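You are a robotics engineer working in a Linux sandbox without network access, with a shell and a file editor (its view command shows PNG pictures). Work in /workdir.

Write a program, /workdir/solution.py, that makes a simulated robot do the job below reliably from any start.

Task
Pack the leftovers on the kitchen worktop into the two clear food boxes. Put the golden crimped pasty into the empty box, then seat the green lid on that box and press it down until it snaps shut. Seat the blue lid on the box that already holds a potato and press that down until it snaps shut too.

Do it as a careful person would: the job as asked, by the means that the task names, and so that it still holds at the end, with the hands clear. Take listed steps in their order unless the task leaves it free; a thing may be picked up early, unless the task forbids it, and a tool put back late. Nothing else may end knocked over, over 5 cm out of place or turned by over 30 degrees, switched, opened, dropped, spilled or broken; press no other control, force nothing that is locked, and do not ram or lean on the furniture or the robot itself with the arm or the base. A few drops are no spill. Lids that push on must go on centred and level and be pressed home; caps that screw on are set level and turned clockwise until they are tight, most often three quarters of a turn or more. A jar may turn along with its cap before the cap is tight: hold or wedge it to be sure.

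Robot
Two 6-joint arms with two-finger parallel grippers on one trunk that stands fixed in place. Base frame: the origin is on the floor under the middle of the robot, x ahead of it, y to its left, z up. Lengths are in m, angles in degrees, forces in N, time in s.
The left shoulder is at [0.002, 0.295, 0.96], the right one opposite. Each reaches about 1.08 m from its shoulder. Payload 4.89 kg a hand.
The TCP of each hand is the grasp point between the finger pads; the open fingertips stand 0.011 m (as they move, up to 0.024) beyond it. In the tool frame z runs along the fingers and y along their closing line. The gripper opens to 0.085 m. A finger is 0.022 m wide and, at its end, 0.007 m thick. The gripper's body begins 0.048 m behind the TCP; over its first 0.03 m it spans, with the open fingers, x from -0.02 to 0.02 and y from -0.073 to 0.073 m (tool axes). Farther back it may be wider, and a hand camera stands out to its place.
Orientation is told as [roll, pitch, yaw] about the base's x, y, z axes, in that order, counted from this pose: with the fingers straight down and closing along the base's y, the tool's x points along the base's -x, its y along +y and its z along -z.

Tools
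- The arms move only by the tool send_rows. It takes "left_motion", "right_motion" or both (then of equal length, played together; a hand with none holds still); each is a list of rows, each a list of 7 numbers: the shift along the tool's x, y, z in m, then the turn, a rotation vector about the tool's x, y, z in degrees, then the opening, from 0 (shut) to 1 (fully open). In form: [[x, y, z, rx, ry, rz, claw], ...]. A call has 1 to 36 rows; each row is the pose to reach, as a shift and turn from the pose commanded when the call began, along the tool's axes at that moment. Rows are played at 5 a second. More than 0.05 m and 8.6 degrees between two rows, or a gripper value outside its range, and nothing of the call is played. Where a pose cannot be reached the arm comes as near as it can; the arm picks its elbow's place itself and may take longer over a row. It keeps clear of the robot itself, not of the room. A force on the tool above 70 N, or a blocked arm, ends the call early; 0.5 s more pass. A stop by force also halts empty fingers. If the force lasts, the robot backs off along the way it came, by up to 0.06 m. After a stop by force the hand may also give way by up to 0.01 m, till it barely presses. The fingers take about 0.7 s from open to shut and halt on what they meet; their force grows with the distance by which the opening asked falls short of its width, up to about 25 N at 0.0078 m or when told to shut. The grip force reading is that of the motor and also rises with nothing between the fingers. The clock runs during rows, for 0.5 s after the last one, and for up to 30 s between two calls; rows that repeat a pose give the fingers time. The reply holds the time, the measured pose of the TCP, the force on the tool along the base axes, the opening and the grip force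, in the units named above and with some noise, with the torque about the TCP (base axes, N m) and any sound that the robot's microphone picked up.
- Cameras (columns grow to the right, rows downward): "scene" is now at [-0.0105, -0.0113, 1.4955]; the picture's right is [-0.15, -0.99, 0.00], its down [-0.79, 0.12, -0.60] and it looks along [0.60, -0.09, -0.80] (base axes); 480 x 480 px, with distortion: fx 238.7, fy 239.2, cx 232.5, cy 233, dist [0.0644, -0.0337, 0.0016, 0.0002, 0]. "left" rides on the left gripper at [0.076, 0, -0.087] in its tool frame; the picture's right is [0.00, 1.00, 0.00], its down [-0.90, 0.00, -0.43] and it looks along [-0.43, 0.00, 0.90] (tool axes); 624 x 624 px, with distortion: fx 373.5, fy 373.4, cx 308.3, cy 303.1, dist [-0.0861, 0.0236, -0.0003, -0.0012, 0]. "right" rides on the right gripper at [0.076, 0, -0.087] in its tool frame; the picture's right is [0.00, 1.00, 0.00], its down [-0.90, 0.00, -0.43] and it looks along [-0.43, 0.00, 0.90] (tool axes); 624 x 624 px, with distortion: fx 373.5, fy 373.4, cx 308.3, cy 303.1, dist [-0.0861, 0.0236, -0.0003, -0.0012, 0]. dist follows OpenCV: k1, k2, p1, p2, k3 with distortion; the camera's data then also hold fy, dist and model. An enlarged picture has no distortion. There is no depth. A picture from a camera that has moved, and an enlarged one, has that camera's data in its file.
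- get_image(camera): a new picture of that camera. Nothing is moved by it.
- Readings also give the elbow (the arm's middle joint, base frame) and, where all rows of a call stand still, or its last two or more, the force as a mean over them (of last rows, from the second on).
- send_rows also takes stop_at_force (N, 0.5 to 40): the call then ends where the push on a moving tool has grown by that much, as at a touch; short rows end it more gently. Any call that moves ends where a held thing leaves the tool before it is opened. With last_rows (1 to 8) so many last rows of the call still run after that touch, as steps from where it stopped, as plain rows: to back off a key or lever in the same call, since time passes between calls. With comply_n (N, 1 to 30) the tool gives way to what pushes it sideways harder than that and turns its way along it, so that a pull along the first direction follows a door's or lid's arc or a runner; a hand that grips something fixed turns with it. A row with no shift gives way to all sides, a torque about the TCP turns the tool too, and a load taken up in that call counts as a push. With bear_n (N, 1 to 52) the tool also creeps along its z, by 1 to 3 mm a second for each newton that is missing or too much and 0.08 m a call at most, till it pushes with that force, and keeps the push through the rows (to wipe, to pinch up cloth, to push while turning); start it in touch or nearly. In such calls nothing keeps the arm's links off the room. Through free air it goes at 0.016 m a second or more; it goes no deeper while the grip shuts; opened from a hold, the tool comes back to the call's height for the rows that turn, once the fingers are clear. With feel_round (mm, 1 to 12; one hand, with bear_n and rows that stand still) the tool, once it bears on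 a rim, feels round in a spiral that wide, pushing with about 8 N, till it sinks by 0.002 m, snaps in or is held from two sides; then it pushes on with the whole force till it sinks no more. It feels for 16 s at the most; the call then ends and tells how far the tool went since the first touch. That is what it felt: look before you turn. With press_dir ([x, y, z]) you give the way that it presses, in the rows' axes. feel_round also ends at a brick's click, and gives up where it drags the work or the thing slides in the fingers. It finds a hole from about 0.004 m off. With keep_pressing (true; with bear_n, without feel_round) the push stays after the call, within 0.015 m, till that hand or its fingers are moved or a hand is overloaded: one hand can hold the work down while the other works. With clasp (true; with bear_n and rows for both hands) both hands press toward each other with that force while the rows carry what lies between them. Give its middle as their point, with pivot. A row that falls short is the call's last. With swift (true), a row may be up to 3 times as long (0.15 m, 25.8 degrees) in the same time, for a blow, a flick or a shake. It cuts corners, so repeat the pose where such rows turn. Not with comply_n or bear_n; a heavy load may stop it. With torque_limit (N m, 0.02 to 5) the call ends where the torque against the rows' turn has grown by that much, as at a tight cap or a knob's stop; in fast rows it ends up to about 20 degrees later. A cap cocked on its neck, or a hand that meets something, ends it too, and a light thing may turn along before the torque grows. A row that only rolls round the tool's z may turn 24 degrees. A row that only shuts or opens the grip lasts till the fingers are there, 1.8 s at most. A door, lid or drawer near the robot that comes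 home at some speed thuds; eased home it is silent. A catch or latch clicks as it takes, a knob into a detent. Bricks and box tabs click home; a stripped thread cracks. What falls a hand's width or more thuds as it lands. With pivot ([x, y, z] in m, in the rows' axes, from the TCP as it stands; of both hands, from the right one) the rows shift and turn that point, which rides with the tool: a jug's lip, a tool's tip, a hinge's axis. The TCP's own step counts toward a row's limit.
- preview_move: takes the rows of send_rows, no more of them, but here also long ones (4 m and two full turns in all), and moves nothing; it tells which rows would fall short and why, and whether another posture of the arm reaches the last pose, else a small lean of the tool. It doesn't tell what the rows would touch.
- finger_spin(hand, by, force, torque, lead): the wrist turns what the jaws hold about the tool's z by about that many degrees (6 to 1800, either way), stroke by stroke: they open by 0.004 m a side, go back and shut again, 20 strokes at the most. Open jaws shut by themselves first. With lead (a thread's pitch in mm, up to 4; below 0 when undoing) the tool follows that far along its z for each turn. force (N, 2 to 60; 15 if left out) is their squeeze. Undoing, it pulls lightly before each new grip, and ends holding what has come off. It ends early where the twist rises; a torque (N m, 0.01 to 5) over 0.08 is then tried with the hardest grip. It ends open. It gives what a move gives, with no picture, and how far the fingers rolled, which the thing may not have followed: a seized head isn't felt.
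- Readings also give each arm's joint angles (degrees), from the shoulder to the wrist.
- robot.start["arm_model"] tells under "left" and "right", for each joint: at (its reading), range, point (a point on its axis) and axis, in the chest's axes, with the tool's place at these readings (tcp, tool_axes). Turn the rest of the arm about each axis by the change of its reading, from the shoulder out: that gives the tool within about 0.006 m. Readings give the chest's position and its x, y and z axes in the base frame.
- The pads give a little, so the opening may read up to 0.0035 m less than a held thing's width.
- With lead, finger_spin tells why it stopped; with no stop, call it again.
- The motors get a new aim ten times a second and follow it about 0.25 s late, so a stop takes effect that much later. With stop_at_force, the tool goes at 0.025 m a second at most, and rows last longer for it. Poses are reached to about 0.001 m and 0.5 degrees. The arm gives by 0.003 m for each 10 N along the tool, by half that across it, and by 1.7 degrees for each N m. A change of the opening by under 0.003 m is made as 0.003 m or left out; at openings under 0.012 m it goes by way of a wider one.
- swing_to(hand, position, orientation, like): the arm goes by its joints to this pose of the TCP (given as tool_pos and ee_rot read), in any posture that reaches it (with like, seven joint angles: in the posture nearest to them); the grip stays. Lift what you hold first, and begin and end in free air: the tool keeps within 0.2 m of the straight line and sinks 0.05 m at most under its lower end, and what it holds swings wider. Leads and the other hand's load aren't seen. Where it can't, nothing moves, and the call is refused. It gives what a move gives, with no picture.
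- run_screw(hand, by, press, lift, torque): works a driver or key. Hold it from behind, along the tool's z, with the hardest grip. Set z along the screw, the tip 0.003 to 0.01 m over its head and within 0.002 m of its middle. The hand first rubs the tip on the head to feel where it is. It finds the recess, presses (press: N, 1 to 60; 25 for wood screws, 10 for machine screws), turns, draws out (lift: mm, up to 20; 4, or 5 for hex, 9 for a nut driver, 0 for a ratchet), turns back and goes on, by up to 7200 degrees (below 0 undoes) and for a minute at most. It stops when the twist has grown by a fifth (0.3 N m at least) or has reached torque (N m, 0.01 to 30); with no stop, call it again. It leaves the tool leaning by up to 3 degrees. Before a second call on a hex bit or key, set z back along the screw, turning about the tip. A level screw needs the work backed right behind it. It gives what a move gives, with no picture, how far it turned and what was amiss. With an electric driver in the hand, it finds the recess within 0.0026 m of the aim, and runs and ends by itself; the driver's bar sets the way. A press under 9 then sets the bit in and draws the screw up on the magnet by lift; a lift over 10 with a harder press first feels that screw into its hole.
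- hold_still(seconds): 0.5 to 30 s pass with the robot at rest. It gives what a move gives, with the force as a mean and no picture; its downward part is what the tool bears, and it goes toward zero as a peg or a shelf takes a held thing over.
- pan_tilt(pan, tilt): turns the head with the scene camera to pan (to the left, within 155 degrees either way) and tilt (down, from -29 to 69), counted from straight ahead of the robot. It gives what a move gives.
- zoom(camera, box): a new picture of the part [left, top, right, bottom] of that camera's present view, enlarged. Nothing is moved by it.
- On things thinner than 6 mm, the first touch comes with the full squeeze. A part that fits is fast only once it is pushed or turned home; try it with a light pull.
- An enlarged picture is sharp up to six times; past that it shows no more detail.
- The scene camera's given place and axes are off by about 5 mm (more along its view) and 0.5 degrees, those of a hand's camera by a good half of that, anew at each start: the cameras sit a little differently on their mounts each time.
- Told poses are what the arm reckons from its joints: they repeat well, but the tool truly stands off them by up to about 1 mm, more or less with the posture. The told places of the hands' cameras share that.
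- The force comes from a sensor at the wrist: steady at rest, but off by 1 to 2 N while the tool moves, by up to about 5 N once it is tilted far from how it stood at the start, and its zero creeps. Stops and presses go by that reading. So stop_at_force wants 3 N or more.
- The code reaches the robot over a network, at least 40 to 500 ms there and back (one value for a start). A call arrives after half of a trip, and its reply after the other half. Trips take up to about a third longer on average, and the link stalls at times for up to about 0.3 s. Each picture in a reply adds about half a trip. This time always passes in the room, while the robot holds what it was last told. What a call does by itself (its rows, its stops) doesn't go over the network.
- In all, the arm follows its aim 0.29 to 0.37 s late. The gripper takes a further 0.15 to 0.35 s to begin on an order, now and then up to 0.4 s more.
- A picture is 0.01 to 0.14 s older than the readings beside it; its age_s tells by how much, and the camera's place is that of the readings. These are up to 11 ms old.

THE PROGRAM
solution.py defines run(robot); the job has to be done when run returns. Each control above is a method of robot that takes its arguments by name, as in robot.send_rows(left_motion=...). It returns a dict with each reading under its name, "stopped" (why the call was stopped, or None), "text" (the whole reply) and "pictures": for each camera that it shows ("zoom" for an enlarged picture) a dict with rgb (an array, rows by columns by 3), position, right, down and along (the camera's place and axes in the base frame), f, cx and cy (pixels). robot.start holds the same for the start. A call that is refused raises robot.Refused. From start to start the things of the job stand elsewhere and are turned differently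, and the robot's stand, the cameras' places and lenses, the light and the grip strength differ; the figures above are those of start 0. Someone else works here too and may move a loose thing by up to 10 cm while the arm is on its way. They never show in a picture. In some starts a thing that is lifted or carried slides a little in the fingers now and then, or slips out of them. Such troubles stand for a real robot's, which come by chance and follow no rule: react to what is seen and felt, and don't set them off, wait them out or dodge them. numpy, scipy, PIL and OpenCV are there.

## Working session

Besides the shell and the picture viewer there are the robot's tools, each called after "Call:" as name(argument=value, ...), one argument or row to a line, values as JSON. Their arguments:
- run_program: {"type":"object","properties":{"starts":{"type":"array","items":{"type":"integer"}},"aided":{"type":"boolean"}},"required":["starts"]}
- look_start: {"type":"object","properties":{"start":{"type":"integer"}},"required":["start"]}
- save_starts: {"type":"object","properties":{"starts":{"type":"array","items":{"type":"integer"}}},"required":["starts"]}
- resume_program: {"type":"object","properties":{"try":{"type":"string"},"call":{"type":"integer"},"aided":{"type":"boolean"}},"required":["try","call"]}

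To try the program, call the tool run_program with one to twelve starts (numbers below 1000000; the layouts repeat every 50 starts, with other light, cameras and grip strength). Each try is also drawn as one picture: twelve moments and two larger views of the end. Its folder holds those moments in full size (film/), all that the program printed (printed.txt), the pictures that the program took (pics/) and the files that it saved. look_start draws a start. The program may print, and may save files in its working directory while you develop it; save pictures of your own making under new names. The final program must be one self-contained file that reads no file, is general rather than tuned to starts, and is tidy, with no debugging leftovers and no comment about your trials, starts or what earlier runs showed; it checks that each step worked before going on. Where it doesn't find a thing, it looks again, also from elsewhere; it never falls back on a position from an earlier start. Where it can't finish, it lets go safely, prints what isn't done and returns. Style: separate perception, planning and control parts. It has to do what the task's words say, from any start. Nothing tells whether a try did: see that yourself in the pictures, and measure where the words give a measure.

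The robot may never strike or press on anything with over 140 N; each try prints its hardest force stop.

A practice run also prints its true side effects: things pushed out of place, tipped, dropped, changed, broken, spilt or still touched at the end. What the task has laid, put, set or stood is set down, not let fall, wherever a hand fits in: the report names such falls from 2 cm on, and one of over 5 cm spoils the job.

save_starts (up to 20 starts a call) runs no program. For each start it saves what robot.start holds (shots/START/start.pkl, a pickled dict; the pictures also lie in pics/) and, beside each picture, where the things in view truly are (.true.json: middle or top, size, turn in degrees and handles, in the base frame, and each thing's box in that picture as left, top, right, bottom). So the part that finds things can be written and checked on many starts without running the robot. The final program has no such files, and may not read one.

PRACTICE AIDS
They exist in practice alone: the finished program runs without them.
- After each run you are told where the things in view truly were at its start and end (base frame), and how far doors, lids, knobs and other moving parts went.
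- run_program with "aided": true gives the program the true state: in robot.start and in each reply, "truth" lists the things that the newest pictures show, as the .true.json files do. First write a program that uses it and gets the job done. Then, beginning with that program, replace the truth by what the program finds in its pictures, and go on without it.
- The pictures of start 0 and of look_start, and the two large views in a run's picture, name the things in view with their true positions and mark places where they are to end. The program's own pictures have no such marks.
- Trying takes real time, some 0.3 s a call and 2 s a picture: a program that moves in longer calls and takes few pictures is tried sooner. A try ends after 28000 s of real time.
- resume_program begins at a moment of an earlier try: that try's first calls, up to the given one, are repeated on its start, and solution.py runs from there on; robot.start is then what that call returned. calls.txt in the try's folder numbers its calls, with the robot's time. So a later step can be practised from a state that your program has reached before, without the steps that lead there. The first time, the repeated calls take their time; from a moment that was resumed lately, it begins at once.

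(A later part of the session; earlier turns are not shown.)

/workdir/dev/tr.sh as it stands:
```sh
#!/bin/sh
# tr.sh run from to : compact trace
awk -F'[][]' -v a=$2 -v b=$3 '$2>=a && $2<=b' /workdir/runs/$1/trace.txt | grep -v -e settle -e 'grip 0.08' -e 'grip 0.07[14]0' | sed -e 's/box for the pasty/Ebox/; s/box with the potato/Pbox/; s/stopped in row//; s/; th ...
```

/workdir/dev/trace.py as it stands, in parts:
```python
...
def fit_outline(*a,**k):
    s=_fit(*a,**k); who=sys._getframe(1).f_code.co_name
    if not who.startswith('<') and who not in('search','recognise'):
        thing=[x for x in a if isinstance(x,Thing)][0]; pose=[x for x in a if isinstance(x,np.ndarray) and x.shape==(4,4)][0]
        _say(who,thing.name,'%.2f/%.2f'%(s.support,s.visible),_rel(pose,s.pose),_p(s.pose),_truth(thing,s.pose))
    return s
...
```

Call:
run_program(
  starts=[1,2,3,4,5,6],
  aided=true,
)

```text
start 1: the program ran to its end; ended at 397 s after 197 calls; force stops 0; side effects: none; picture: runs/034_start1/film.png
truly, at the start (base frame, m): pasty middle [0.882, 0.101, 0.947], turned -93.0 degrees; food box middle [0.678, -0.041, 0.96], turned 69.0 degrees; food box middle [0.483, 0.136, 0.96], turned -87.0 degrees; lid middle [0.489, -0.204, 0.948], turned -87.0 degrees; baking potato middle [0.483, 0.136, 0.959], turned -87.0 degrees; lid middle [0.484, 0.307, 0.948], turned -87.0 degrees; saucepan lid middle [0.696, -0.392, 1.045], turned -147.0 degrees; saucepan middle [0.626, -0.437, 0.979], turned -147.0 degrees
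truly, at the end (base frame, m): pasty middle [0.685, -0.045, 0.962], turned -115.0 degrees; food box middle [0.679, -0.044, 0.96], turned 70.0 degrees; food box middle [0.487, 0.136, 0.96], turned -88.0 degrees; second cooker-side wall cupboard cupboard door middle [0.727, 0.137, 1.678], turned to 0.0 degrees (shut 0.0, open 94.0); third cooker-side wall cupboard cupboard door middle [0.744, -0.208, 1.678], turned to 0.0 degrees (shut 0.0, open 94.0)
truly, parts that move: second cooker-side wall cupboard cupboard door turns from 0 (shut) to 94 (open) degrees: 0 at the start, 0 to 0 on the way, 0 at the end; third cooker-side wall cupboard cupboard door turns from 0 (shut) to 94 (open) degrees: 0 at the start, 0 to 0 on the way, 0 at the end; top north units drawer slides from 0 (shut) to 475 (open) mm: 0 at the start, 0 to 0 on the way, 0 at the end; dial turns from 0 (shut) to 355 (open) degrees: 0 at the start, 0 to 0 on the way, 0 at the end; second north units drawer slides from 0 (shut) to 475 (open) mm: 0 at the start, 0 to 0 on the way, 0 at the end; pressure cooker lid catch slides from 0 (shut) to 20 (open) mm: 0 at the start, 0 to 0 on the way, 0 at the end; pressure cooker start button slides from 0 (shut) to 3 (open) mm: -0 at the start, -0 to -0 on the way, -0 at the end
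  [85] STOP stopped in row 11 (right hand): the held thing left the tool; the commanded pose is now th
Setback: stopped in row 11 (right hand): the held thing left the tool; the commanded pose is now the measured one
  [96] STOP stopped in row 7 (right hand): the held thing left the tool; the commanded pose is now the
Setback: the fingers missed the lid's rim
Setback: the fingers missed the lid's rim
  [152] heard snap
  [194] heard snap

start 2: the program ran to its end; ended at 257 s after 131 calls; force stops 0; side effects: none; picture: runs/034_start2/film.png
truly, at the start (base frame, m): pasty middle [0.831, 0.144, 0.947], turned 78.0 degrees; food box middle [0.655, 0.049, 0.96], turned -118.0 degrees; food box middle [0.512, 0.144, 0.96], turned -92.0 degrees; lid middle [0.529, 0.313, 0.948], turned -92.0 degrees; pressure cooker lid catch middle [0.716, 0.616, 1.181], slid to 0.0 (shut 0.0, open 0.02); lid middle [0.488, -0.196, 0.948], turned -92.0 degrees; baking potato middle [0.711, 0.356, 0.954], turned -92.0 degrees; baking potato middle [0.512, 0.144, 0.959], turned -92.0 degrees; pressure cooker stop button middle [0.74, 0.599, 0.995], slid to -0.0 (shut 0.0, open 0.003); pressure cooker start button middle [0.71, 0.646, 0.995], slid to -0.0 (shut 0.0, open 0.003); saucepan lid middle [0.677, -0.402, 1.045], turned -152.0 degrees; saucepan middle [0.604, -0.441, 0.979], turned -152.0 degrees; dial middle [0.889, 0.299, 0.978], turned to 0.0 degrees (shut 0.0, open 355.0)
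truly, at the end (base frame, m): pasty middle [0.646, 0.053, 0.962], turned 58.0 degrees; food box middle [0.651, 0.05, 0.96], turned -118.0 degrees; food box middle [0.516, 0.143, 0.96], turned -92.0 degrees; third cooker-side wall cupboard cupboard door middle [0.741, -0.223, 1.678], turned to 0.0 degrees (shut 0.0, open 94.0)
truly, parts that move: pressure cooker lid catch slides from 0 (shut) to 20 (open) mm: 0 at the start, 0 to 0 on the way, 0 at the end; pressure cooker stop button slides from 0 (shut) to 3 (open) mm: -0 at the start, -0 to -0 on the way, -0 at the end; pressure cooker start button slides from 0 (shut) to 3 (open) mm: -0 at the start, -0 to -0 on the way, -0 at the end; dial turns from 0 (shut) to 355 (open) degrees: 0 at the start, 0 to 0 on the way, 0 at the end; third cooker-side wall cupboard cupboard door turns from 0 (shut) to 94 (open) degrees: 0 at the start, 0 to 0 on the way, 0 at the end; top north units drawer slides from 0 (shut) to 475 (open) mm: 0 at the start, 0 to 0 on the way, 0 at the end; second north units drawer slides from 0 (shut) to 475 (open) mm: 0 at the start, 0 to 0 on the way, 0 at the end
  [29] STOP stopped in row 3 (left hand): the held thing left the tool; the commanded pose is now the 
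  [84] heard snap
  [128] heard snap

start 3: the program ran to its end; ended at 473 s after 214 calls; force stops 0; side effects: none; picture: runs/034_start3/film.png
truly, at the start (base frame, m): pasty middle [0.887, 0.083, 0.947], turned 47.0 degrees; food box middle [0.697, -0.105, 0.96], turned -28.0 degrees; food box middle [0.521, 0.19, 0.96], turned -87.0 degrees; lid middle [0.526, -0.15, 0.948], turned -87.0 degrees; saucepan lid middle [0.731, -0.34, 1.045], turned -147.0 degrees; baking potato middle [0.521, 0.19, 0.959], turned -87.0 degrees; saucepan middle [0.661, -0.384, 0.979], turned -147.0 degrees; lid middle [0.523, 0.36, 0.948], turned -87.0 degrees
truly, at the end (base frame, m): food box middle [0.687, -0.117, 0.96], turned -30.0 degrees; food box middle [0.525, 0.19, 0.96], turned -87.0 degrees
truly, parts that move: top north units drawer slides from 0 (shut) to 475 (open) mm: 0 at the start, 0 to 0 on the way, 0 at the end; dial turns from 0 (shut) to 355 (open) degrees: 0 at the start, 0 to 0 on the way, 0 at the end; second north units drawer slides from 0 (shut) to 475 (open) mm: 0 at the start, 0 to 0 on the way, 0 at the end; pressure cooker stop button slides from 0 (shut) to 3 (open) mm: -0 at the start, -0 to -0 on the way, -0 at the end; pressure cooker lid catch slides from 0 (shut) to 20 (open) mm: 0 at the start, 0 to 0 on the way, 0 at the end; pressure cooker start button slides from 0 (shut) to 3 (open) mm: -0 at the start, -0 to -0 on the way, -0 at the end
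  [29] STOP stopped in row 3 (left hand): the held thing left the tool; the commanded pose is now the 
  [58] STOP stopped in row 13 (left hand): the held thing left the tool; the commanded pose is now the
Setback: stopped in row 13 (left hand): the held thing left the tool; the commanded pose is now the measured one
  [93] STOP stopped in row 14 (right hand): the held thing left the tool; the commanded pose is now th
Setback: stopped in row 14 (right hand): the held thing left the tool; the commanded pose is now the measured one
  [158] heard snap
  [171] STOP stopped in row 6 (left hand): the held thing left the tool; the commanded pose is now the 
Setback: stopped in row 6 (left hand): the held thing left the tool; the commanded pose is now the measured one
  [211] heard snap

start 4: the program ran to its end; ended at 440 s after 189 calls; force stops 0; side effects: none; picture: runs/034_start4/film.png
truly, at the start (base frame, m): pasty middle [0.919, -0.053, 0.947], turned 17.0 degrees; food box middle [0.734, 0.015, 0.96], turned 162.0 degrees; food box middle [0.502, 0.104, 0.96], turned -93.0 degrees; lid middle [0.475, -0.235, 0.948], turned -93.0 degrees; baking potato middle [0.502, 0.104, 0.959], turned -93.0 degrees; saucepan lid middle [0.662, -0.444, 1.045], turned -153.0 degrees; lid middle [0.521, 0.273, 0.948], turned -93.0 degrees; saucepan middle [0.588, -0.481, 0.979], turned -153.0 degrees
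truly, at the end (base frame, m): pasty middle [0.738, 0.023, 0.963], turned -23.0 degrees; food box middle [0.736, 0.019, 0.96], turned 162.0 degrees; food box middle [0.507, 0.104, 0.96], turned -93.0 degrees; third cooker-side wall cupboard cupboard door middle [0.728, -0.265, 1.678], turned to 0.0 degrees (shut 0.0, open 94.0)
truly, parts that move: third cooker-side wall cupboard cupboard door turns from 0 (shut) to 94 (open) degrees: 0 at the start, 0 to 0 on the way, 0 at the end; top north units drawer slides from 0 (shut) to 475 (open) mm: 0 at the start, 0 to 0 on the way, 0 at the end; dial turns from 0 (shut) to 355 (open) degrees: 0 at the start, 0 to 0 on the way, 0 at the end; second north units drawer slides from 0 (shut) to 475 (open) mm: 0 at the start, 0 to 0 on the way, 0 at the end; pressure cooker stop button slides from 0 (shut) to 3 (open) mm: -0 at the start, -0 to -0 on the way, -0 at the end; pressure cooker lid catch slides from 0 (shut) to 20 (open) mm: 0 at the start, 0 to 0 on the way, 0 at the end; pressure cooker start button slides from 0 (shut) to 3 (open) mm: -0 at the start, -0 to -0 on the way, -0 at the end
  [32] STOP stopped in row 5 (right hand): the held thing left the tool; the commanded pose is now the
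Setback: stopped in row 5 (right hand): the held thing left the tool; the commanded pose is now the measured one
  [74] STOP stopped in row 5 (right hand): the held thing left the tool; the commanded pose is now the
Setback: stopped in row 5 (right hand): the held thing left the tool; the commanded pose is now the measured one
  [123] heard snap
Setback: the box with the potato is no longer where it was
  [186] heard snap

start 5: the program ran to its end; ended at 603 s after 237 calls; force stops 0; side effects: none; picture: runs/034_start5/film.png
truly, at the start (base frame, m): pasty middle [0.847, 0.034, 0.947], turned 132.0 degrees; food box middle [0.621, -0.19, 0.96], turned 163.0 degrees; food box middle [0.461, 0.142, 0.96], turned -91.0 degrees; baking potato middle [0.461, 0.142, 0.959], turned -91.0 degrees; lid middle [0.443, -0.198, 0.948], turned -91.0 degrees; lid middle [0.475, 0.312, 0.948], turned -91.0 degrees; saucepan lid middle [0.635, -0.401, 1.045], turned -151.0 degrees; baking potato middle [0.656, 0.357, 0.954], turned -91.0 degrees; saucepan middle [0.562, -0.441, 0.979], turned -151.0 degrees
truly, at the end (base frame, m): pasty middle [0.847, 0.034, 0.947], turned 132.0 degrees; food box middle [0.706, -0.225, 0.96], turned 163.0 degrees; food box middle [0.461, 0.142, 0.96], turned -91.0 degrees; third cooker-side wall cupboard cupboard door middle [0.696, -0.221, 1.678], turned to 0.0 degrees (shut 0.0, open 94.0); second cooker-side wall cupboard cupboard door middle [0.704, 0.125, 1.678], turned to 0.0 degrees (shut 0.0, open 94.0)
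truly, parts that move: second cooker-side wall cupboard cupboard door turns from 0 (shut) to 94 (open) degrees: 0 at the start, 0 to 0 on the way, 0 at the end; third cooker-side wall cupboard cupboard door turns from 0 (shut) to 94 (open) degrees: 0 at the start, 0 to 0 on the way, 0 at the end; top north units drawer slides from 0 (shut) to 475 (open) mm: 0 at the start, 0 to 0 on the way, 0 at the end; dial turns from 0 (shut) to 355 (open) degrees: 0 at the start, 0 to 0 on the way, 0 at the end; second north units drawer slides from 0 (shut) to 475 (open) mm: 0 at the start, 0 to 0 on the way, 0 at the end; pressure cooker stop button slides from 0 (shut) to 3 (open) mm: -0 at the start, -0 to -0 on the way, -0 at the end; pressure cooker lid catch slides from 0 (shut) to 20 (open) mm: 0 at the start, 0 to 0 on the way, 0 at the end; pressure cooker start button slides from 0 (shut) to 3 (open) mm: -0 at the start, -0 to -0 on the way, -0 at the end
  [74] heard snap
Setback: the box with the potato is no longer where it was
Setback: the box with the potato is no longer where it was
Setback: the box with the potato is no longer where it was
Setback: the box with the potato is no longer where it was
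Setback: the box with the potato is no longer where it was
Setback: the box with the potato is no longer where it was
Setback: the box with the potato is no longer where it was
Setback: the box with the potato is no longer where it was
Not done: shut the other with the blue lid

start 6: the program ran to its end; ended at 893 s after 593 calls; force stops 0; side effects: none; picture: runs/034_start6/film.png
truly, at the start (base frame, m): pasty middle [0.667, 0.193, 0.947], turned 66.0 degrees; food box middle [0.778, -0.051, 0.96], turned -85.0 degrees; food box middle [0.508, 0.165, 0.96], turned -91.0 degrees; baking potato middle [0.508, 0.165, 0.959], turned -91.0 degrees; lid middle [0.494, -0.175, 0.948], turned -91.0 degrees; lid middle [0.52, 0.335, 0.948], turned -91.0 degrees
truly, at the end (base frame, m): pasty middle [0.731, 0.032, 0.964], turned 48.0 degrees; food box middle [0.788, -0.062, 0.96], turned -88.0 degrees; food box middle [0.508, 0.165, 0.96], turned -91.0 degrees; third cooker-side wall cupboard cupboard door middle [0.747, -0.195, 1.678], turned to 0.0 degrees (shut 0.0, open 94.0)
truly, parts that move: third cooker-side wall cupboard cupboard door turns from 0 (shut) to 94 (open) degrees: 0 at the start, 0 to 0 on the way, 0 at the end; top north units drawer slides from 0 (shut) to 475 (open) mm: 0 at the start, 0 to 0 on the way, 0 at the end; dial turns from 0 (shut) to 355 (open) degrees: 0 at the start, 0 to 0 on the way, 0 at the end; second north units drawer slides from 0 (shut) to 475 (open) mm: 0 at the start, 0 to 0 on the way, 0 at the end; pressure cooker stop button slides from 0 (shut) to 3 (open) mm: -0 at the start, -0 to -0 on the way, -0 at the end; third north units drawer slides from 0 (shut) to 475 (open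) mm: 0 at the start, 0 to 0 on the way, 0 at the end
Setback: the fingers did not come down where they should
  [45] STOP stopped in row 6 (right hand): the held thing left the tool; the commanded pose is now the
Setback: stopped in row 6 (right hand): the held thing left the tool; the commanded pose is now the measured one
  [63] STOP stopped in row 12 (right hand): the held thing left the tool; the commanded pose is now th
Setback: stopped in row 12 (right hand): the held thing left the tool; the commanded pose is now the measured one
Setback: the pasty could not be measured
Setback: the pasty could not be measured
Setback: the pasty could not be measured
Setback: the pasty could not be measured
Setback: the pasty could not be measured
Not done: put the pasty into the empty box
Not done: shut that box with the green lid
Not done: shut the other with the blue lid
```

```bash
cd /workdir && echo S1; dev/tr.sh 034_start1 68 125; echo S5; dev/tr.sh 034_start5 1 30;  dev/tr.sh 034_start5 74 112 | grep -v -e grip -e feel
```

```text
S1
[68] feel False [ 0.  -0.1  0.1] z 1.0023 gap 0.0300 g 0.1
[70] feel True [ 0.5 -0.1  6.8] z 0.9760 gap 0.0300 g 0.1
[74] grip 0.0000 z 0.9782 gap 0.0121 g 22.0
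[76] check_load green lid 0.39/0.52 (2.6 0.0 -1.1 mm; -1.5 4.3 -0.0 deg) [0.4906 -0.2019 0.9807 y92.7 t4.5] TRUE [0.49, -0.204, 0.973] y-87.0 t0
[76] DONE pick_up right lean 0
[78] check_load green lid 0.48/0.56 (2.0 0.0 -0.3 mm; -0.4 0.3 -0.0 deg) [0.6157 -0.0167 1.0395 y69.5 t0.2] TRUE [0.615, -0.018, 1.032] y-111.0 t0
[79] bring_over Ebox 0.39/0.42 (-0.7 -0.8 0.0 mm; 0.0 0.0 -0.1 deg) [0.6766 -0.0419 y69.3] TRUE [0.675, -0.041, 0.96] y70.0 t0
[81] check_load green lid 0.45/0.56 (2.7 0.0 -0.3 mm; -0.4 0.3 -0.0 deg) [0.6846 -0.0417 1.0297 y69.5 t0.9] TRUE [0.684, -0.043, 1.022] y-111.0 t0
[85] PRINT   [85] STOP  11 (right hand): the held thing left the tool
[85] PRINT Setback:  11 (right hand): the held thing left the tool
[86] grip 0.0155 z 1.0270 gap 0.0152 g 0.1
[87] DONE let_go_safely right lean 9
[90] fit_slanted green lid 0.94/1.00 (0.6 -5.7 0.7 mm; 47.7 0.1 0.2 deg) [0.6962 -0.0486 1.0031 y69.4 t12.7] TRUE [0.694, -0.048, 0.995] y-110.0 t13
[90] fit_slanted green lid 0.95/1.00 (0.0 0.0 -0.0 mm; 0.0 0.0 -0.0 deg) [0.6962 -0.0486 1.0031 y69.4 t12.7] TRUE [0.694, -0.048, 0.995] y-110.0 t13
[90] fit_slanted green lid 0.95/1.00 (0.6 -4.3 3.8 mm; 12.7 0.3 0.2 deg) [0.6962 -0.0486 1.0031 y69.4 t12.7] TRUE [0.694, -0.048, 0.995] y-110.0 t13
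[90] fit_slanted green lid 0.95/1.00 (-0.0 0.0 0.1 mm; 0.0 -0.0 0.0 deg) [0.6962 -0.0486 1.0031 y69.4 t12.7] TRUE [0.694, -0.048, 0.995] y-110.0 t13
[90] fit_slanted green lid 0.95/1.00 (0.6 -1.4 5.5 mm; -22.2 0.3 0.1 deg) [0.6963 -0.0486 1.0029 y69.4 t12.8] TRUE [0.694, -0.048, 0.995] y-110.0 t13
[90] fit_slanted green lid 0.95/1.00 (-0.0 0.1 0.1 mm; -0.1 -0.0 -0.0 deg) [0.6962 -0.0486 1.0031 y69.4 t12.7] TRUE [0.694, -0.048, 0.995] y-110.0 t13
[90] see green lid 0.95/1.00 [0.6962 -0.0486 1.0031 y69.4 t12.7] TRUE [0.694, -0.048, 0.995] y-110.0 t13
[92] feel False [-0.3  0.1 -0.1] z 1.0377 gap 0.0304 g 0.1
[93] feel False [ 0.6 -0.5 -0. ] z 1.0119 gap 0.0304 g 0.0
[96] PRINT   [96] STOP  7 (right hand): the held thing left the tool
[96] grip 0.0000 z 1.0133 gap 0.0035 g 0.1
[96] PRINT Setback: the fingers missed the lid's rim
[97] grip 0.0155 z 1.0133 gap 0.0152 g 0.1
[98] DONE let_go_safely right lean 12
[101] fit_slanted green lid 0.99/1.00 (19.7 2.9 6.8 mm; 81.5 0.6 -0.1 deg) [0.7416 -0.0658 0.9759 y68.8 t46.5] TRUE [0.734, -0.063, 0.971] y-110.0 t47
[101] fit_slanted green lid 1.00/1.00 (0.4 0.6 0.3 mm; 0.2 -0.0 0.1 deg) [0.7416 -0.0654 0.9766 y68.9 t46.7] TRUE [0.734, -0.063, 0.971] y-110.0 t47
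[101] fit_slanted green lid 0.91/1.00 (20.1 12.7 17.4 mm; 45.9 0.6 -0.3 deg) [0.7417 -0.0669 0.9744 y68.8 t45.9] TRUE [0.734, -0.063, 0.971] y-110.0 t47
[101] fit_slanted green lid 1.00/1.00 (1.4 1.9 1.0 mm; 1.0 -0.1 0.1 deg) [0.7416 -0.0654 0.9764 y68.9 t46.8] TRUE [0.734, -0.063, 0.971] y-110.0 t47
[101] fit_slanted green lid 0.97/1.00 (20.2 7.6 -0.2 mm; 11.9 0.5 -0.6 deg) [0.7417 -0.0653 0.9762 y68.7 t46.9] TRUE [0.734, -0.063, 0.971] y-110.0 t47
[101] fit_slanted green lid 0.98/1.00 (-0.1 0.2 0.1 mm; -0.1 -0.1 0.2 deg) [0.7416 -0.0654 0.9765 y68.9 t46.8] TRUE [0.734, -0.063, 0.971] y-110.0 t47
[101] see green lid 1.00/1.00 [0.7416 -0.0654 0.9766 y68.9 t46.7] TRUE [0.734, -0.063, 0.971] y-110.0 t47
[103] feel False [-0.2  0.4  0.5] z 1.0486 gap 0.0300 g 0.0
[104] feel False [ 0.1 -1.1  0.1] z 1.0259 gap 0.0300 g 0.1
[108] grip 0.0000 z 1.0301 gap 0.0000 g 19.4
[108] PRINT Setback: the fingers missed the lid's rim
[109] grip 0.0120 z 1.0300 gap 0.0121 g 0.1
[110] DONE let_go_safely right lean 35
[113] fit_slanted green lid 0.11/1.00 (-1.0 8.0 6.4 mm; 4.4 1.5 -0.1 deg) [0.7373 -0.0664 0.9999 y68.3 t30.7] TRUE [0.74, -0.066, 0.97] y-111.0 t45
[113] fit_slanted green lid 1.00/1.00 (2.2 4.6 -25.8 mm; 74.2 -1.2 1.1 deg) [0.7465 -0.0684 0.9754 y68.9 t43.5] TRUE [0.74, -0.066, 0.97] y-111.0 t45
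[113] fit_slanted green lid 1.00/1.00 (0.5 1.0 -24.0 mm; 43.6 -0.0 -0.0 deg) [0.7465 -0.0684 0.9753 y68.9 t43.6] TRUE [0.74, -0.066, 0.97] y-111.0 t45
[113] fit_slanted green lid 1.00/1.00 (-0.1 -0.2 -0.2 mm; 0.1 -0.0 0.0 deg) [0.7465 -0.0684 0.9750 y68.9 t43.8] TRUE [0.74, -0.066, 0.97] y-111.0 t45
[113] fit_slanted green lid 1.00/1.00 (0.5 -13.1 -20.4 mm; 8.7 -0.0 -0.0 deg) [0.7465 -0.0684 0.9751 y68.9 t43.7] TRUE [0.74, -0.066, 0.97] y-111.0 t45
[113] fit_slanted green lid 1.00/1.00 (-0.0 -0.1 -0.1 mm; 0.1 0.0 -0.0 deg) [0.7465 -0.0684 0.9750 y68.9 t43.8] TRUE [0.74, -0.066, 0.97] y-111.0 t45
[113] see green lid 1.00/1.00 [0.7465 -0.0684 0.9754 y68.9 t43.5] TRUE [0.74, -0.066, 0.97] y-111.0 t45
[115] feel False [-0.5 -0.6 -0.3] z 1.0455 gap 0.0300 g 0.1
[116] feel False [0.  0.5 0.1] z 1.0229 gap 0.0300 g 0.0
[120] grip 0.0000 z 1.0246 gap 0.0121 g 21.9
[123] check_load green lid 0.59/0.59 (1.1 1.2 -11.1 mm; 14.9 1.1 0.0 deg) [0.7659 -0.0745 1.0274 y69.0 t15.0] TRUE [0.763, -0.075, 1.02] y-111.0 t16
[123] DONE pick_up right lean 6
[125] check_load green lid 0.58/0.59 (0.7 1.1 -10.5 mm; 14.2 0.8 0.0 deg) [0.7356 -0.0627 1.0272 y69.0 t14.3] TRUE [0.733, -0.063, 1.019] y-111.0 t16
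S5
[6] see pasty 0.95/1.00 [0.8500 0.0367 y132.0] TRUE [0.847, 0.034, 0.947] y132.0 t0
[6] see Ebox 0.86/1.00 [0.6214 -0.1838 y163.2] TRUE [0.621, -0.19, 0.96] y163.0 t0
[6] see Pbox 0.86/1.00 [0.4638 0.1434 y88.4] TRUE [0.461, 0.142, 0.96] y-91.0 t0
[6] see green lid 1.00/1.00 [0.4454 -0.1919 0.9570 y88.5] 
[6] fit_slanted blue lid 0.55/1.00 (9.6 -2.4 3.6 mm; 22.6 13.1 -2.5 deg) [0.4648 0.3122 0.9763 y81.7 t16.9] 
[6] fit_slanted blue lid 0.90/1.00 (1.4 -3.5 -14.4 mm; 8.3 -11.0 5.7 deg) [0.4712 0.3099 0.9631 y87.7 t4.0] 
[6] fit_slanted blue lid 0.90/1.00 (4.8 -3.1 -5.1 mm; -3.5 0.0 0.2 deg) [0.4808 0.3157 0.9519 y88.2 t3.5] 
[6] fit_slanted blue lid 0.90/1.00 (2.7 -3.3 -4.4 mm; 0.1 0.1 0.0 deg) [0.4845 0.3183 0.9476 y88.2 t3.4] 
[6] fit_slanted blue lid 0.88/1.00 (8.3 -11.3 -4.0 mm; -38.9 0.8 -0.6 deg) [0.4719 0.3105 0.9623 y87.7 t4.0] 
[6] fit_slanted blue lid 0.90/1.00 (3.6 -5.2 -7.1 mm; 0.1 -0.7 0.4 deg) [0.4776 0.3138 0.9555 y88.1 t3.8] 
[6] see blue lid 0.90/1.00 [0.4712 0.3099 0.9631 y87.7 t4.0] 
[17] see Ebox 0.55/0.62 [0.7057 -0.2299 y163.3] TRUE [0.706, -0.229, 0.96] y163.0 t0
[19] see Ebox 0.93/1.00 [0.7060 -0.2297 y163.4] TRUE [0.706, -0.229, 0.96] y163.0 t0
[19] DONE pack_pasty left lean 10
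[74] PRINT   [74] heard snap
[74] press None z 1.0168 gap 0.0000 g 11.3
[75] DONE press_lid right lean 1
[78] see blue lid 1.00/1.00 [0.4759 0.3106 0.9570 y88.8] TRUE [0.475, 0.312, 0.948] y-91.0 t0
[88] check_load blue lid 0.53/0.53 (1.0 0.0 -0.0 mm; 0.0 0.8 -0.0 deg) [0.4758 0.3118 0.9818 y88.9 t0.7] TRUE [0.474, 0.312, 0.973] y-91.0 t0
[88] DONE pick_up right lean 0
[90] check_load blue lid 0.52/0.53 (0.6 0.0 0.8 mm; -1.0 0.6 -0.0 deg) [0.5283 0.1422 1.0391 y88.4 t1.2] TRUE [0.527, 0.143, 1.03] y-92.0 t0
[91] bring_over Pbox 0.43/0.44 (-3.6 2.6 0.0 mm; 0.0 0.0 0.3 deg) [0.4612 0.1398 y88.7] TRUE [0.461, 0.142, 0.96] y-91.0 t0
[91] see Pbox 0.38/0.75 [0.4032 0.1486 y90.2] TRUE [0.461, 0.142, 0.96] y-91.0 t0
[91] PRINT Setback: the Pbox is no longer where it was
[95] DONE let_go_safely right lean 0
[98] see blue lid 1.00/1.00 [0.4762 0.3107 0.9570 y89.3] TRUE [0.475, 0.312, 0.948] y-91.0 t0
[108] check_load blue lid 0.50/0.50 (1.3 0.0 0.7 mm; -0.9 0.8 -0.0 deg) [0.4762 0.3124 0.9821 y89.7 t0.9] TRUE [0.475, 0.312, 0.973] y-90.0 t0
[108] DONE pick_up right lean 0
[110] check_load blue lid 0.52/0.53 (1.5 0.0 0.6 mm; -0.8 1.0 0.0 deg) [0.5280 0.1425 1.0400 y88.2 t1.7] TRUE [0.527, 0.143, 1.031] y-92.0 t1
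[111] bring_over Pbox 0.43/0.44 (-3.5 2.8 0.0 mm; 0.0 0.0 0.3 deg) [0.4609 0.1399 y88.8] TRUE [0.461, 0.142, 0.96] y-91.0 t0
[111] see Pbox 0.38/0.75 [0.4013 0.1480 y90.2] TRUE [0.461, 0.142, 0.96] y-91.0 t0
[111] PRINT Setback: the Pbox is no longer where it was
```

```bash
cd /workdir && sed -i "s/who not in('search','recognise')/who not in('search','recognise','fit_slanted')/" dev/trace.py && sed -i 's/grep -v -e settle/grep -v -e fit_slanted -e settle/' dev/tr.sh && echo S6; dev/tr.sh 034_start6 17 80; echo S3; dev/tr.sh 034_start3 17 125 | grep -v "feel False"
```

```text
S6
[17] see Ebox 0.94/1.00 [0.7779 -0.0508 y95.5] TRUE [0.778, -0.051, 0.96] y-85.0 t0
[19] see pasty 0.98/1.00 [0.6668 0.1928 y66.1] TRUE [0.667, 0.193, 0.947] y66.0 t0
[21] feel False [ 0.3  0.2 -0.1] z 0.9667 gap 0.0852 g 0.1
[24] feel True [-0.3  0.  25.4] z 0.9592 gap 0.0852 g 0.5
[24] PRINT Setback: the fingers did not come down where they should
[26] DONE let_go_safely right lean 0
[28] see Ebox 0.93/1.00 [0.7780 -0.0508 y95.5] TRUE [0.778, -0.051, 0.96] y-85.0 t0
[30] see pasty 0.92/1.00 [0.6622 0.1331 y63.2] TRUE [0.662, 0.133, 0.947] y63.0 t0
[32] feel False [-0.4 -0.  -0.7] z 0.9661 gap 0.0852 g 0.0
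[34] feel True [-0.2  0.1  7. ] z 0.9408 gap 0.0852 g 0.1
[40] grip 0.0670 z 0.9468 gap 0.0693 g 3.9
[41] grip 0.0700 z 0.9467 gap 0.0693 g 3.7
[42] grip 0.0660 z 0.9470 gap 0.0687 g 4.5
[44] check_load pasty 0.57/0.69 (-0.9 0.0 0.0 mm; 0.0 2.0 -0.0 deg) [0.6617 0.1322 0.9548 y63.1 t1.9] TRUE [0.662, 0.133, 0.972] y63.0 t0
[44] DONE pick_up right lean 0
[45] PRINT   [45] STOP  6 (right hand): the held thing left the tool
[45] PRINT Setback:  6 (right hand): the held thing left the tool
[46] grip 0.0693 z 1.0330 gap 0.0696 g 0.1
[47] DONE let_go_safely right lean 0
[50] see Ebox 0.96/1.00 [0.7779 -0.0506 y95.5] TRUE [0.778, -0.051, 0.96] y-85.0 t0
[52] see pasty 0.92/1.00 [0.6835 0.1464 y52.5] TRUE [0.683, 0.146, 0.947] y52.0 t0
[54] feel False [ 0.6 -0.3 -0.3] z 0.9665 gap 0.0852 g 0.0
[56] feel True [0.  0.3 7.2] z 0.9410 gap 0.0852 g 0.1
[60] grip 0.0670 z 0.9478 gap 0.0693 g 4.4
[62] check_load pasty 0.59/0.70 (-0.7 0.0 0.0 mm; 0.0 3.4 -0.0 deg) [0.6831 0.1458 0.9542 y52.2 t3.6] TRUE [0.683, 0.146, 0.972] y52.0 t0
[62] DONE pick_up right lean 0
[63] PRINT   [63] STOP  12 (right hand): the held thing left the tool
[63] PRINT Setback:  12 (right hand): the held thing left the tool
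[64] grip 0.0702 z 1.0329 gap 0.0699 g 0.1
[65] DONE let_go_safely right lean 0
[78] see Ebox 0.91/1.00 [0.7877 -0.0611 y92.3] TRUE [0.788, -0.062, 0.96] y-88.0 t0
[80] see pasty 0.58/1.00 [0.7332 0.0174 y50.5] TRUE [0.731, 0.032, 0.964] y48.0 t57
S3
[17] see Ebox 0.92/1.00 [0.6966 -0.1056 y151.6] TRUE [0.697, -0.105, 0.96] y-28.0 t0
[19] see pasty 0.89/1.00 [0.8870 0.0832 y46.7] TRUE [0.887, 0.083, 0.947] y47.0 t0
[23] feel True [-0.1 -0.3  7.5] z 0.9433 gap 0.0853 g 0.3
[29] PRINT   [29] STOP  3 (left hand): the held thing left the tool
[29] grip 0.0670 z 0.9487 gap 0.0699 g 0.1
[30] grip 0.0700 z 0.9484 gap 0.0713 g 0.5
[31] grip 0.0660 z 0.9493 gap 0.0676 g 4.3
[33] check_load pasty 0.58/0.70 (-3.7 -0.1 0.4 mm; 0.0 7.0 -0.0 deg) [0.8843 0.0809 0.9546 y46.4 t6.8] TRUE [0.887, 0.084, 0.971] y47.0 t0
[33] DONE pick_up left lean 12
[35] check_load pasty 0.54/0.70 (-3.6 -0.0 0.4 mm; 0.0 6.7 -0.0 deg) [0.6933 -0.1038 1.0160 y-28.3 t6.6] TRUE [0.697, -0.105, 1.033] y-28.0 t0
[36] bring_over Ebox 0.33/0.36 (0.3 -0.2 0.0 mm; 0.0 -0.0 -0.0 deg) [0.6964 -0.1053 y151.6] TRUE [0.697, -0.105, 0.96] y-28.0 t0
[39] grip 0.0703 z 1.0086 gap 0.0708 g 0.2
[43] see Ebox 0.92/1.00 [0.6975 -0.1056 y151.3] TRUE [0.698, -0.105, 0.96] y-29.0 t0
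[43] DONE pack_pasty left lean 0
[45] see Ebox 0.95/1.00 [0.6976 -0.1055 y151.3] TRUE [0.698, -0.105, 0.96] y-29.0 t0
[47] see green lid 0.95/1.00 [0.5254 -0.1499 0.9570 y92.5] TRUE [0.526, -0.15, 0.948] y-87.0 t0
[51] feel True [-0.2 -0.2  7.1] z 0.9763 gap 0.0304 g 0.1
[55] grip 0.0000 z 0.9776 gap 0.0119 g 23.8
[57] check_load green lid 0.50/0.50 (-2.1 -0.0 0.1 mm; 0.1 -0.3 -0.0 deg) [0.5249 -0.1511 0.9819 y92.2 t0.2] TRUE [0.526, -0.15, 0.973] y-88.0 t0
[57] DONE pick_up left lean 0
[58] PRINT   [58] STOP  13 (left hand): the held thing left the tool
[58] PRINT Setback:  13 (left hand): the held thing left the tool
[59] grip 0.0120 z 1.0598 gap 0.0119 g 0.0
[59] DONE let_go_safely left lean 0
[72] see green lid 1.00/1.00 [0.6660 -0.1738 0.9766 y154.4 t43.6] TRUE [0.67, -0.168, 0.97] y-25.0 t45
[79] grip 0.0000 z 1.0215 gap 0.0119 g 23.6
[82] check_load green lid 0.43/0.58 (-0.0 -0.0 -4.7 mm; -6.2 1.3 -0.0 deg) [0.6553 -0.1962 1.0342 y154.6 t6.5] TRUE [0.656, -0.195, 1.027] y-25.0 t8
[82] DONE pick_up right lean 0
[84] check_load green lid 0.46/0.58 (0.5 -0.0 -4.7 mm; -6.2 1.4 0.0 deg) [0.6664 -0.1629 1.0341 y151.3 t6.2] TRUE [0.668, -0.162, 1.027] y-28.0 t7
[85] bring_over Ebox 0.38/0.41 (0.4 -0.3 0.0 mm; 0.0 -0.0 -0.1 deg) [0.6974 -0.1050 y151.2] TRUE [0.698, -0.105, 0.96] y-29.0 t0
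[87] check_load green lid 0.38/0.58 (-5.0 -0.1 -4.9 mm; -6.6 0.1 -0.0 deg) [0.7058 -0.1009 1.0295 y151.1 t1.5] TRUE [0.702, -0.098, 1.022] y-29.0 t5
[93] PRINT   [93] STOP  14 (right hand): the held thing left the tool
[93] PRINT Setback:  14 (right hand): the held thing left the tool
[94] grip 0.0169 z 1.0213 gap 0.0171 g 0.1
[95] DONE let_go_safely right lean 9
[98] see green lid 0.45/1.00 [0.6968 -0.1033 0.9763 y150.6 t33.6] TRUE [0.716, -0.068, 0.972] y-30.0 t48
[104] see green lid 0.94/1.00 [0.7078 -0.0668 0.9793 y148.2 t47.2] 
[107] see green lid 0.98/1.00 [0.7184 -0.0619 0.9764 y149.8 t47.4] TRUE [0.716, -0.068, 0.972] y-30.0 t48
[113] see green lid 0.99/1.00 [0.7184 -0.0619 0.9761 y150.1 t47.3] TRUE [0.716, -0.068, 0.972] y-30.0 t48
[120] grip 0.0000 z 1.0255 gap 0.0128 g 35.8
[123] check_load green lid 0.55/0.58 (-1.8 2.4 -16.4 mm; 22.3 -3.6 0.0 deg) [0.7301 -0.0436 1.0231 y150.1 t22.6] TRUE [0.727, -0.045, 1.015] y-30.0 t23
[123] DONE pick_up left lean 6
[125] check_load green lid 0.55/0.58 (-2.3 2.4 -16.4 mm; 22.3 -3.6 0.0 deg) [0.7300 -0.0514 1.0222 y151.4 t22.5] TRUE [0.727, -0.053, 1.014] y-29.0 t23
```

```bash
cd /workdir && ls runs/034_start6/pics | grep -v -e zoom -e json | tr '\n' ' '; ls runs/034_start1/pics | grep -v -e zoom -e json | tr '\n' ' '; cat dev/montage.py; echo S4; dev/tr.sh 034_start4 17 80 | grep -v "feel False"; dev/tr.sh 034_start4 124 145 | grep -v "feel False"; echo S3; dev/tr.sh 034_start3 126 185 | grep -v "feel False"
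```

```text
000_left.png 000_right.png 000_scene.png 011_right.png 014_right.png 016_right.png 019_right.png 022_right.png 024_right.png 036_right.png 039_right.png 057_right.png 065_right.png 068_right.png 081_right.png 092_left.png 094_left.png 096_left.png 099_left.png 102_left.png 104_left.png 132_left.png 159_left.png 187_left.png 215_left.png 218_left.png 245_left.png 272_left.png 298_left.png 326_left.png 329_left.png 355_left.png 382_left.png 408_left.png 435_left.png 438_left.png 464_left.png 490_left.png 516_left.png 543_left.png 546_left.png 572_left.png 598_left.png 623_left.png 000_left.png 000_right.png 000_scene.png 020_left.png 023_left.png 025_left.png 028_left.png 030_left.png 033_left.png 049_left.png 051_left.png 053_left.png 065_left.png 072_right.png 074_right.png 076_right.png 079_right.png 082_right.png 084_right.png 097_right.png 099_right.png 100_right.png 103_right.png 114_right.png 127_right.png 142_right.png 153_right.png 155_right.png 157_right.png 159_right.png 165_right.png 170_right.png 175_right.png 190_right.png 201_right.png 204_right.png 205_right.png 207_right.png 208_right.png 210_right.png 214_right.png 219_right.png 224_right.png import sys, cv2, numpy as np
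def montage(files, cols, size, out, labels=None):
    ims=[]
    for i,f in enumerate(files):
        im=cv2.imread(f) if isinstance(f,str) else f
        s=size/max(im.shape[:2])
        im=cv2.resize(im,None,fx=s,fy=s,interpolation=cv2.INTER_AREA if s<1 else cv2.INTER_CUBIC)
        if labels: cv2.putText(im,str(labels[i]),(4,18),0,0.6,(0,255,255),2)
        ims.append(im)
    h=max(i.shape[0] for i in ims); w=max(i.shape[1] for i in ims)
    rows=(len(ims)+cols-1)//cols
    M=np.zeros((rows*h,cols*w,3),np.uint8)
    for k,im in enumerate(ims):
        r,c=divmod(k,cols); M[r*h:r*h+im.shape[0],c*w:c*w+im.shape[1]]=im
    cv2.imwrite(out,M)
if __name__=='__main__':
    montage(sys.argv[4:],int(sys.argv[2]),int(sys.argv[3]),sys.argv[1],[f.split('/')[-1][:-4] for f in sys.argv[4:]])
S4
[17] see Ebox 0.95/1.00 [0.7343 0.0151 y161.8] TRUE [0.734, 0.015, 0.96] y162.0 t0
[19] see pasty 0.95/1.00 [0.9191 -0.0532 y16.9] TRUE [0.919, -0.053, 0.947] y17.0 t0
[23] feel True [-0.1 -0.1  7.4] z 0.9432 gap 0.0852 g 0.3
[29] grip 0.0670 z 0.9494 gap 0.0692 g 5.6
[31] check_load pasty 0.56/0.70 (-1.1 -0.1 0.2 mm; 0.0 3.5 -0.0 deg) [0.9179 -0.0535 0.9540 y16.8 t3.7] TRUE [0.919, -0.053, 0.971] y17.0 t0
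[31] DONE pick_up right lean 12
[32] PRINT   [32] STOP  5 (right hand): the held thing left the tool
[32] PRINT Setback:  5 (right hand): the held thing left the tool
[33] grip 0.0706 z 1.0356 gap 0.0704 g 0.1
[33] DONE let_go_safely right lean 12
[36] see Ebox 0.97/1.00 [0.7344 0.0147 y161.8] TRUE [0.734, 0.015, 0.96] y162.0 t0
[38] see pasty 0.97/1.00 [0.9105 -0.0583 y24.0] TRUE [0.911, -0.058, 0.947] y24.0 t0
[42] feel True [-0.5 -0.1  7.2] z 0.9430 gap 0.0852 g 0.0
[48] grip 0.0670 z 0.9495 gap 0.0692 g 4.1
[50] check_load pasty 0.51/0.70 (-2.4 -0.0 0.4 mm; 0.0 7.2 -0.0 deg) [0.9082 -0.0590 0.9546 y24.0 t7.0] TRUE [0.911, -0.058, 0.972] y24.0 t0
[50] DONE pick_up right lean 12
[52] check_load pasty 0.51/0.70 (-3.1 -0.1 0.4 mm; 0.0 7.6 -0.0 deg) [0.7318 0.0164 1.0166 y-18.3 t7.5] TRUE [0.735, 0.016, 1.034] y-18.0 t1
[53] bring_over Ebox 0.36/0.38 (0.6 -0.4 0.0 mm; 0.0 -0.0 0.2 deg) [0.7339 0.0152 y162.1] TRUE [0.734, 0.015, 0.96] y162.0 t0
[56] grip 0.0722 z 1.0084 gap 0.0728 g 0.1
[60] see Ebox 0.96/1.00 [0.7346 0.0154 y162.3] TRUE [0.734, 0.015, 0.96] y162.0 t0
[60] DONE pack_pasty right lean 0
[62] see Ebox 0.96/1.00 [0.7346 0.0154 y162.3] TRUE [0.734, 0.015, 0.96] y162.0 t0
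[64] see green lid 0.95/1.00 [0.4749 -0.2352 0.9570 y87.1] TRUE [0.475, -0.235, 0.948] y-93.0 t0
[69] feel True [-0.2  0.3  7.5] z 0.9767 gap 0.0300 g 0.1
[73] grip 0.0000 z 0.9788 gap 0.0120 g 18.5
[74] PRINT   [74] STOP  5 (right hand): the held thing left the tool
[74] PRINT Setback:  5 (right hand): the held thing left the tool
[75] grip 0.0136 z 0.9975 gap 0.0136 g 0.1
[76] DONE let_go_safely right lean 0
[79] see Ebox 0.96/1.00 [0.7345 0.0154 y162.2] TRUE [0.734, 0.015, 0.96] y162.0 t0
[124] DONE press_lid right lean 0
[128] see blue lid 0.97/1.00 [0.5212 0.2734 0.9570 y87.2] TRUE [0.521, 0.273, 0.948] y-93.0 t0
[132] feel True [-0.1 -0.3  7.4] z 0.9766 gap 0.0304 g 0.2
[136] grip 0.0000 z 0.9777 gap 0.0120 g 19.7
[138] check_load blue lid 0.58/0.58 (1.9 0.0 -0.3 mm; 0.3 0.1 -0.0 deg) [0.5215 0.2745 0.9813 y87.2 t0.4] TRUE [0.521, 0.273, 0.973] y-93.0 t0
[138] DONE pick_up right lean 0
[140] check_load blue lid 0.58/0.58 (1.7 0.0 -0.1 mm; 0.1 -0.2 -0.0 deg) [0.5690 0.0976 1.0391 y86.7 t0.1] TRUE [0.569, 0.096, 1.031] y-93.0 t0
[141] bring_over Pbox 0.36/0.41 (4.0 2.5 0.0 mm; 0.0 0.0 0.1 deg) [0.5022 0.1036 y87.1] TRUE [0.502, 0.104, 0.96] y-93.0 t0
[141] see Pbox 0.29/0.77 [0.4275 0.1127 y90.4] TRUE [0.502, 0.104, 0.96] y-93.0 t0
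[141] PRINT Setback: the Pbox is no longer where it was
[144] grip 0.0240 z 0.9779 gap 0.0240 g 0.1
[145] DONE let_go_safely right lean 0
S3
[126] bring_over Ebox 0.21/0.44 (3.3 -6.4 0.0 mm; 0.0 -0.0 1.8 deg) [0.6977 -0.0983 y153.1] TRUE [0.686, -0.121, 0.96] y-30.0 t0
[126] see Ebox 0.43/0.48 [0.6860 -0.1208 y149.9] TRUE [0.686, -0.121, 0.96] y-30.0 t0
[128] check_load green lid 0.55/0.58 (-2.0 2.3 -16.1 mm; 21.9 -3.7 0.0 deg) [0.7190 -0.0673 1.0236 y150.0 t22.2] TRUE [0.716, -0.069, 1.016] y-30.0 t22
[129] bring_over Ebox 0.41/0.44 (0.6 0.2 0.0 mm; 0.0 -0.0 -0.2 deg) [0.6854 -0.1208 y149.8] TRUE [0.686, -0.121, 0.96] y-30.0 t0
[131] check_load green lid 0.58/0.59 (-2.1 2.3 -16.0 mm; 21.7 -3.9 0.0 deg) [0.6818 -0.1281 1.0307 y149.8 t0.4] TRUE [0.681, -0.127, 1.021] y-30.0 t1
[137] check_load green lid 0.59/0.61 (-2.5 2.2 -15.8 mm; 21.6 -3.9 0.0 deg) [0.6878 -0.1182 1.0035 y149.9 t3.0] TRUE [0.687, -0.117, 0.995] y-30.0 t3
[140] feel True [-0.1 -0.4  4.4] z 1.0185 gap 0.0133 g 36.6
[141] check_load green lid 0.58/0.59 (-2.7 2.0 -15.3 mm; 20.8 -4.5 0.0 deg) [0.6881 -0.1177 1.0003 y150.1 t1.0] TRUE [0.687, -0.117, 0.991] y-30.0 t1
[142] grip 0.0253 z 1.0185 gap 0.0261 g 0.1
[143] DONE seat_lid left lean 24
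[146] see green lid 1.00/1.00 [0.6864 -0.1168 0.9993 y149.6] TRUE [0.687, -0.117, 0.991] y-30.0 t0
[147] grip 0.0000 z 1.0594 gap 0.0000 g 27.9
[153] feel True [-0.2 -0.2  4.2] z 1.0192 gap 0.0000 g 29.3
[158] PRINT   [158] heard snap
[158] press None z 1.0175 gap 0.0000 g 29.1
[159] DONE press_lid left lean 0
[162] see blue lid 1.00/1.00 [0.5227 0.3604 0.9570 y92.4] TRUE [0.523, 0.36, 0.948] y-87.0 t0
[166] feel True [-0.2 -0.4  7.1] z 0.9773 gap 0.0299 g 0.0
[170] grip 0.0000 z 0.9794 gap 0.0119 g 39.1
[171] PRINT   [171] STOP  6 (left hand): the held thing left the tool
[171] PRINT Setback:  6 (left hand): the held thing left the tool
[172] grip 0.0120 z 1.0044 gap 0.0116 g 0.0
[173] DONE let_go_safely left lean 6
[176] see Pbox 0.97/1.00 [0.5205 0.1901 y92.5] TRUE [0.521, 0.19, 0.96] y-87.0 t0
[178] see blue lid 1.00/1.00 [0.5134 0.3584 0.9570 y91.6] TRUE [0.514, 0.359, 0.948] y-88.0 t0
[182] feel True [-0.2  0.1  7.1] z 0.9773 gap 0.0304 g 0.2
[184] grip 0.0000 z 0.9783 gap 0.0119 g 23.9
```

```bash
cd /workdir && python3 dev/montage.py view/m.png 3 400 runs/034_start6/pics/10[24]_left.png runs/034_start1/pics/{114,127,153}_right.png $(ls runs/034_start5/pics/*left.png | sed -n 7p)
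```

```text
(no output)
```

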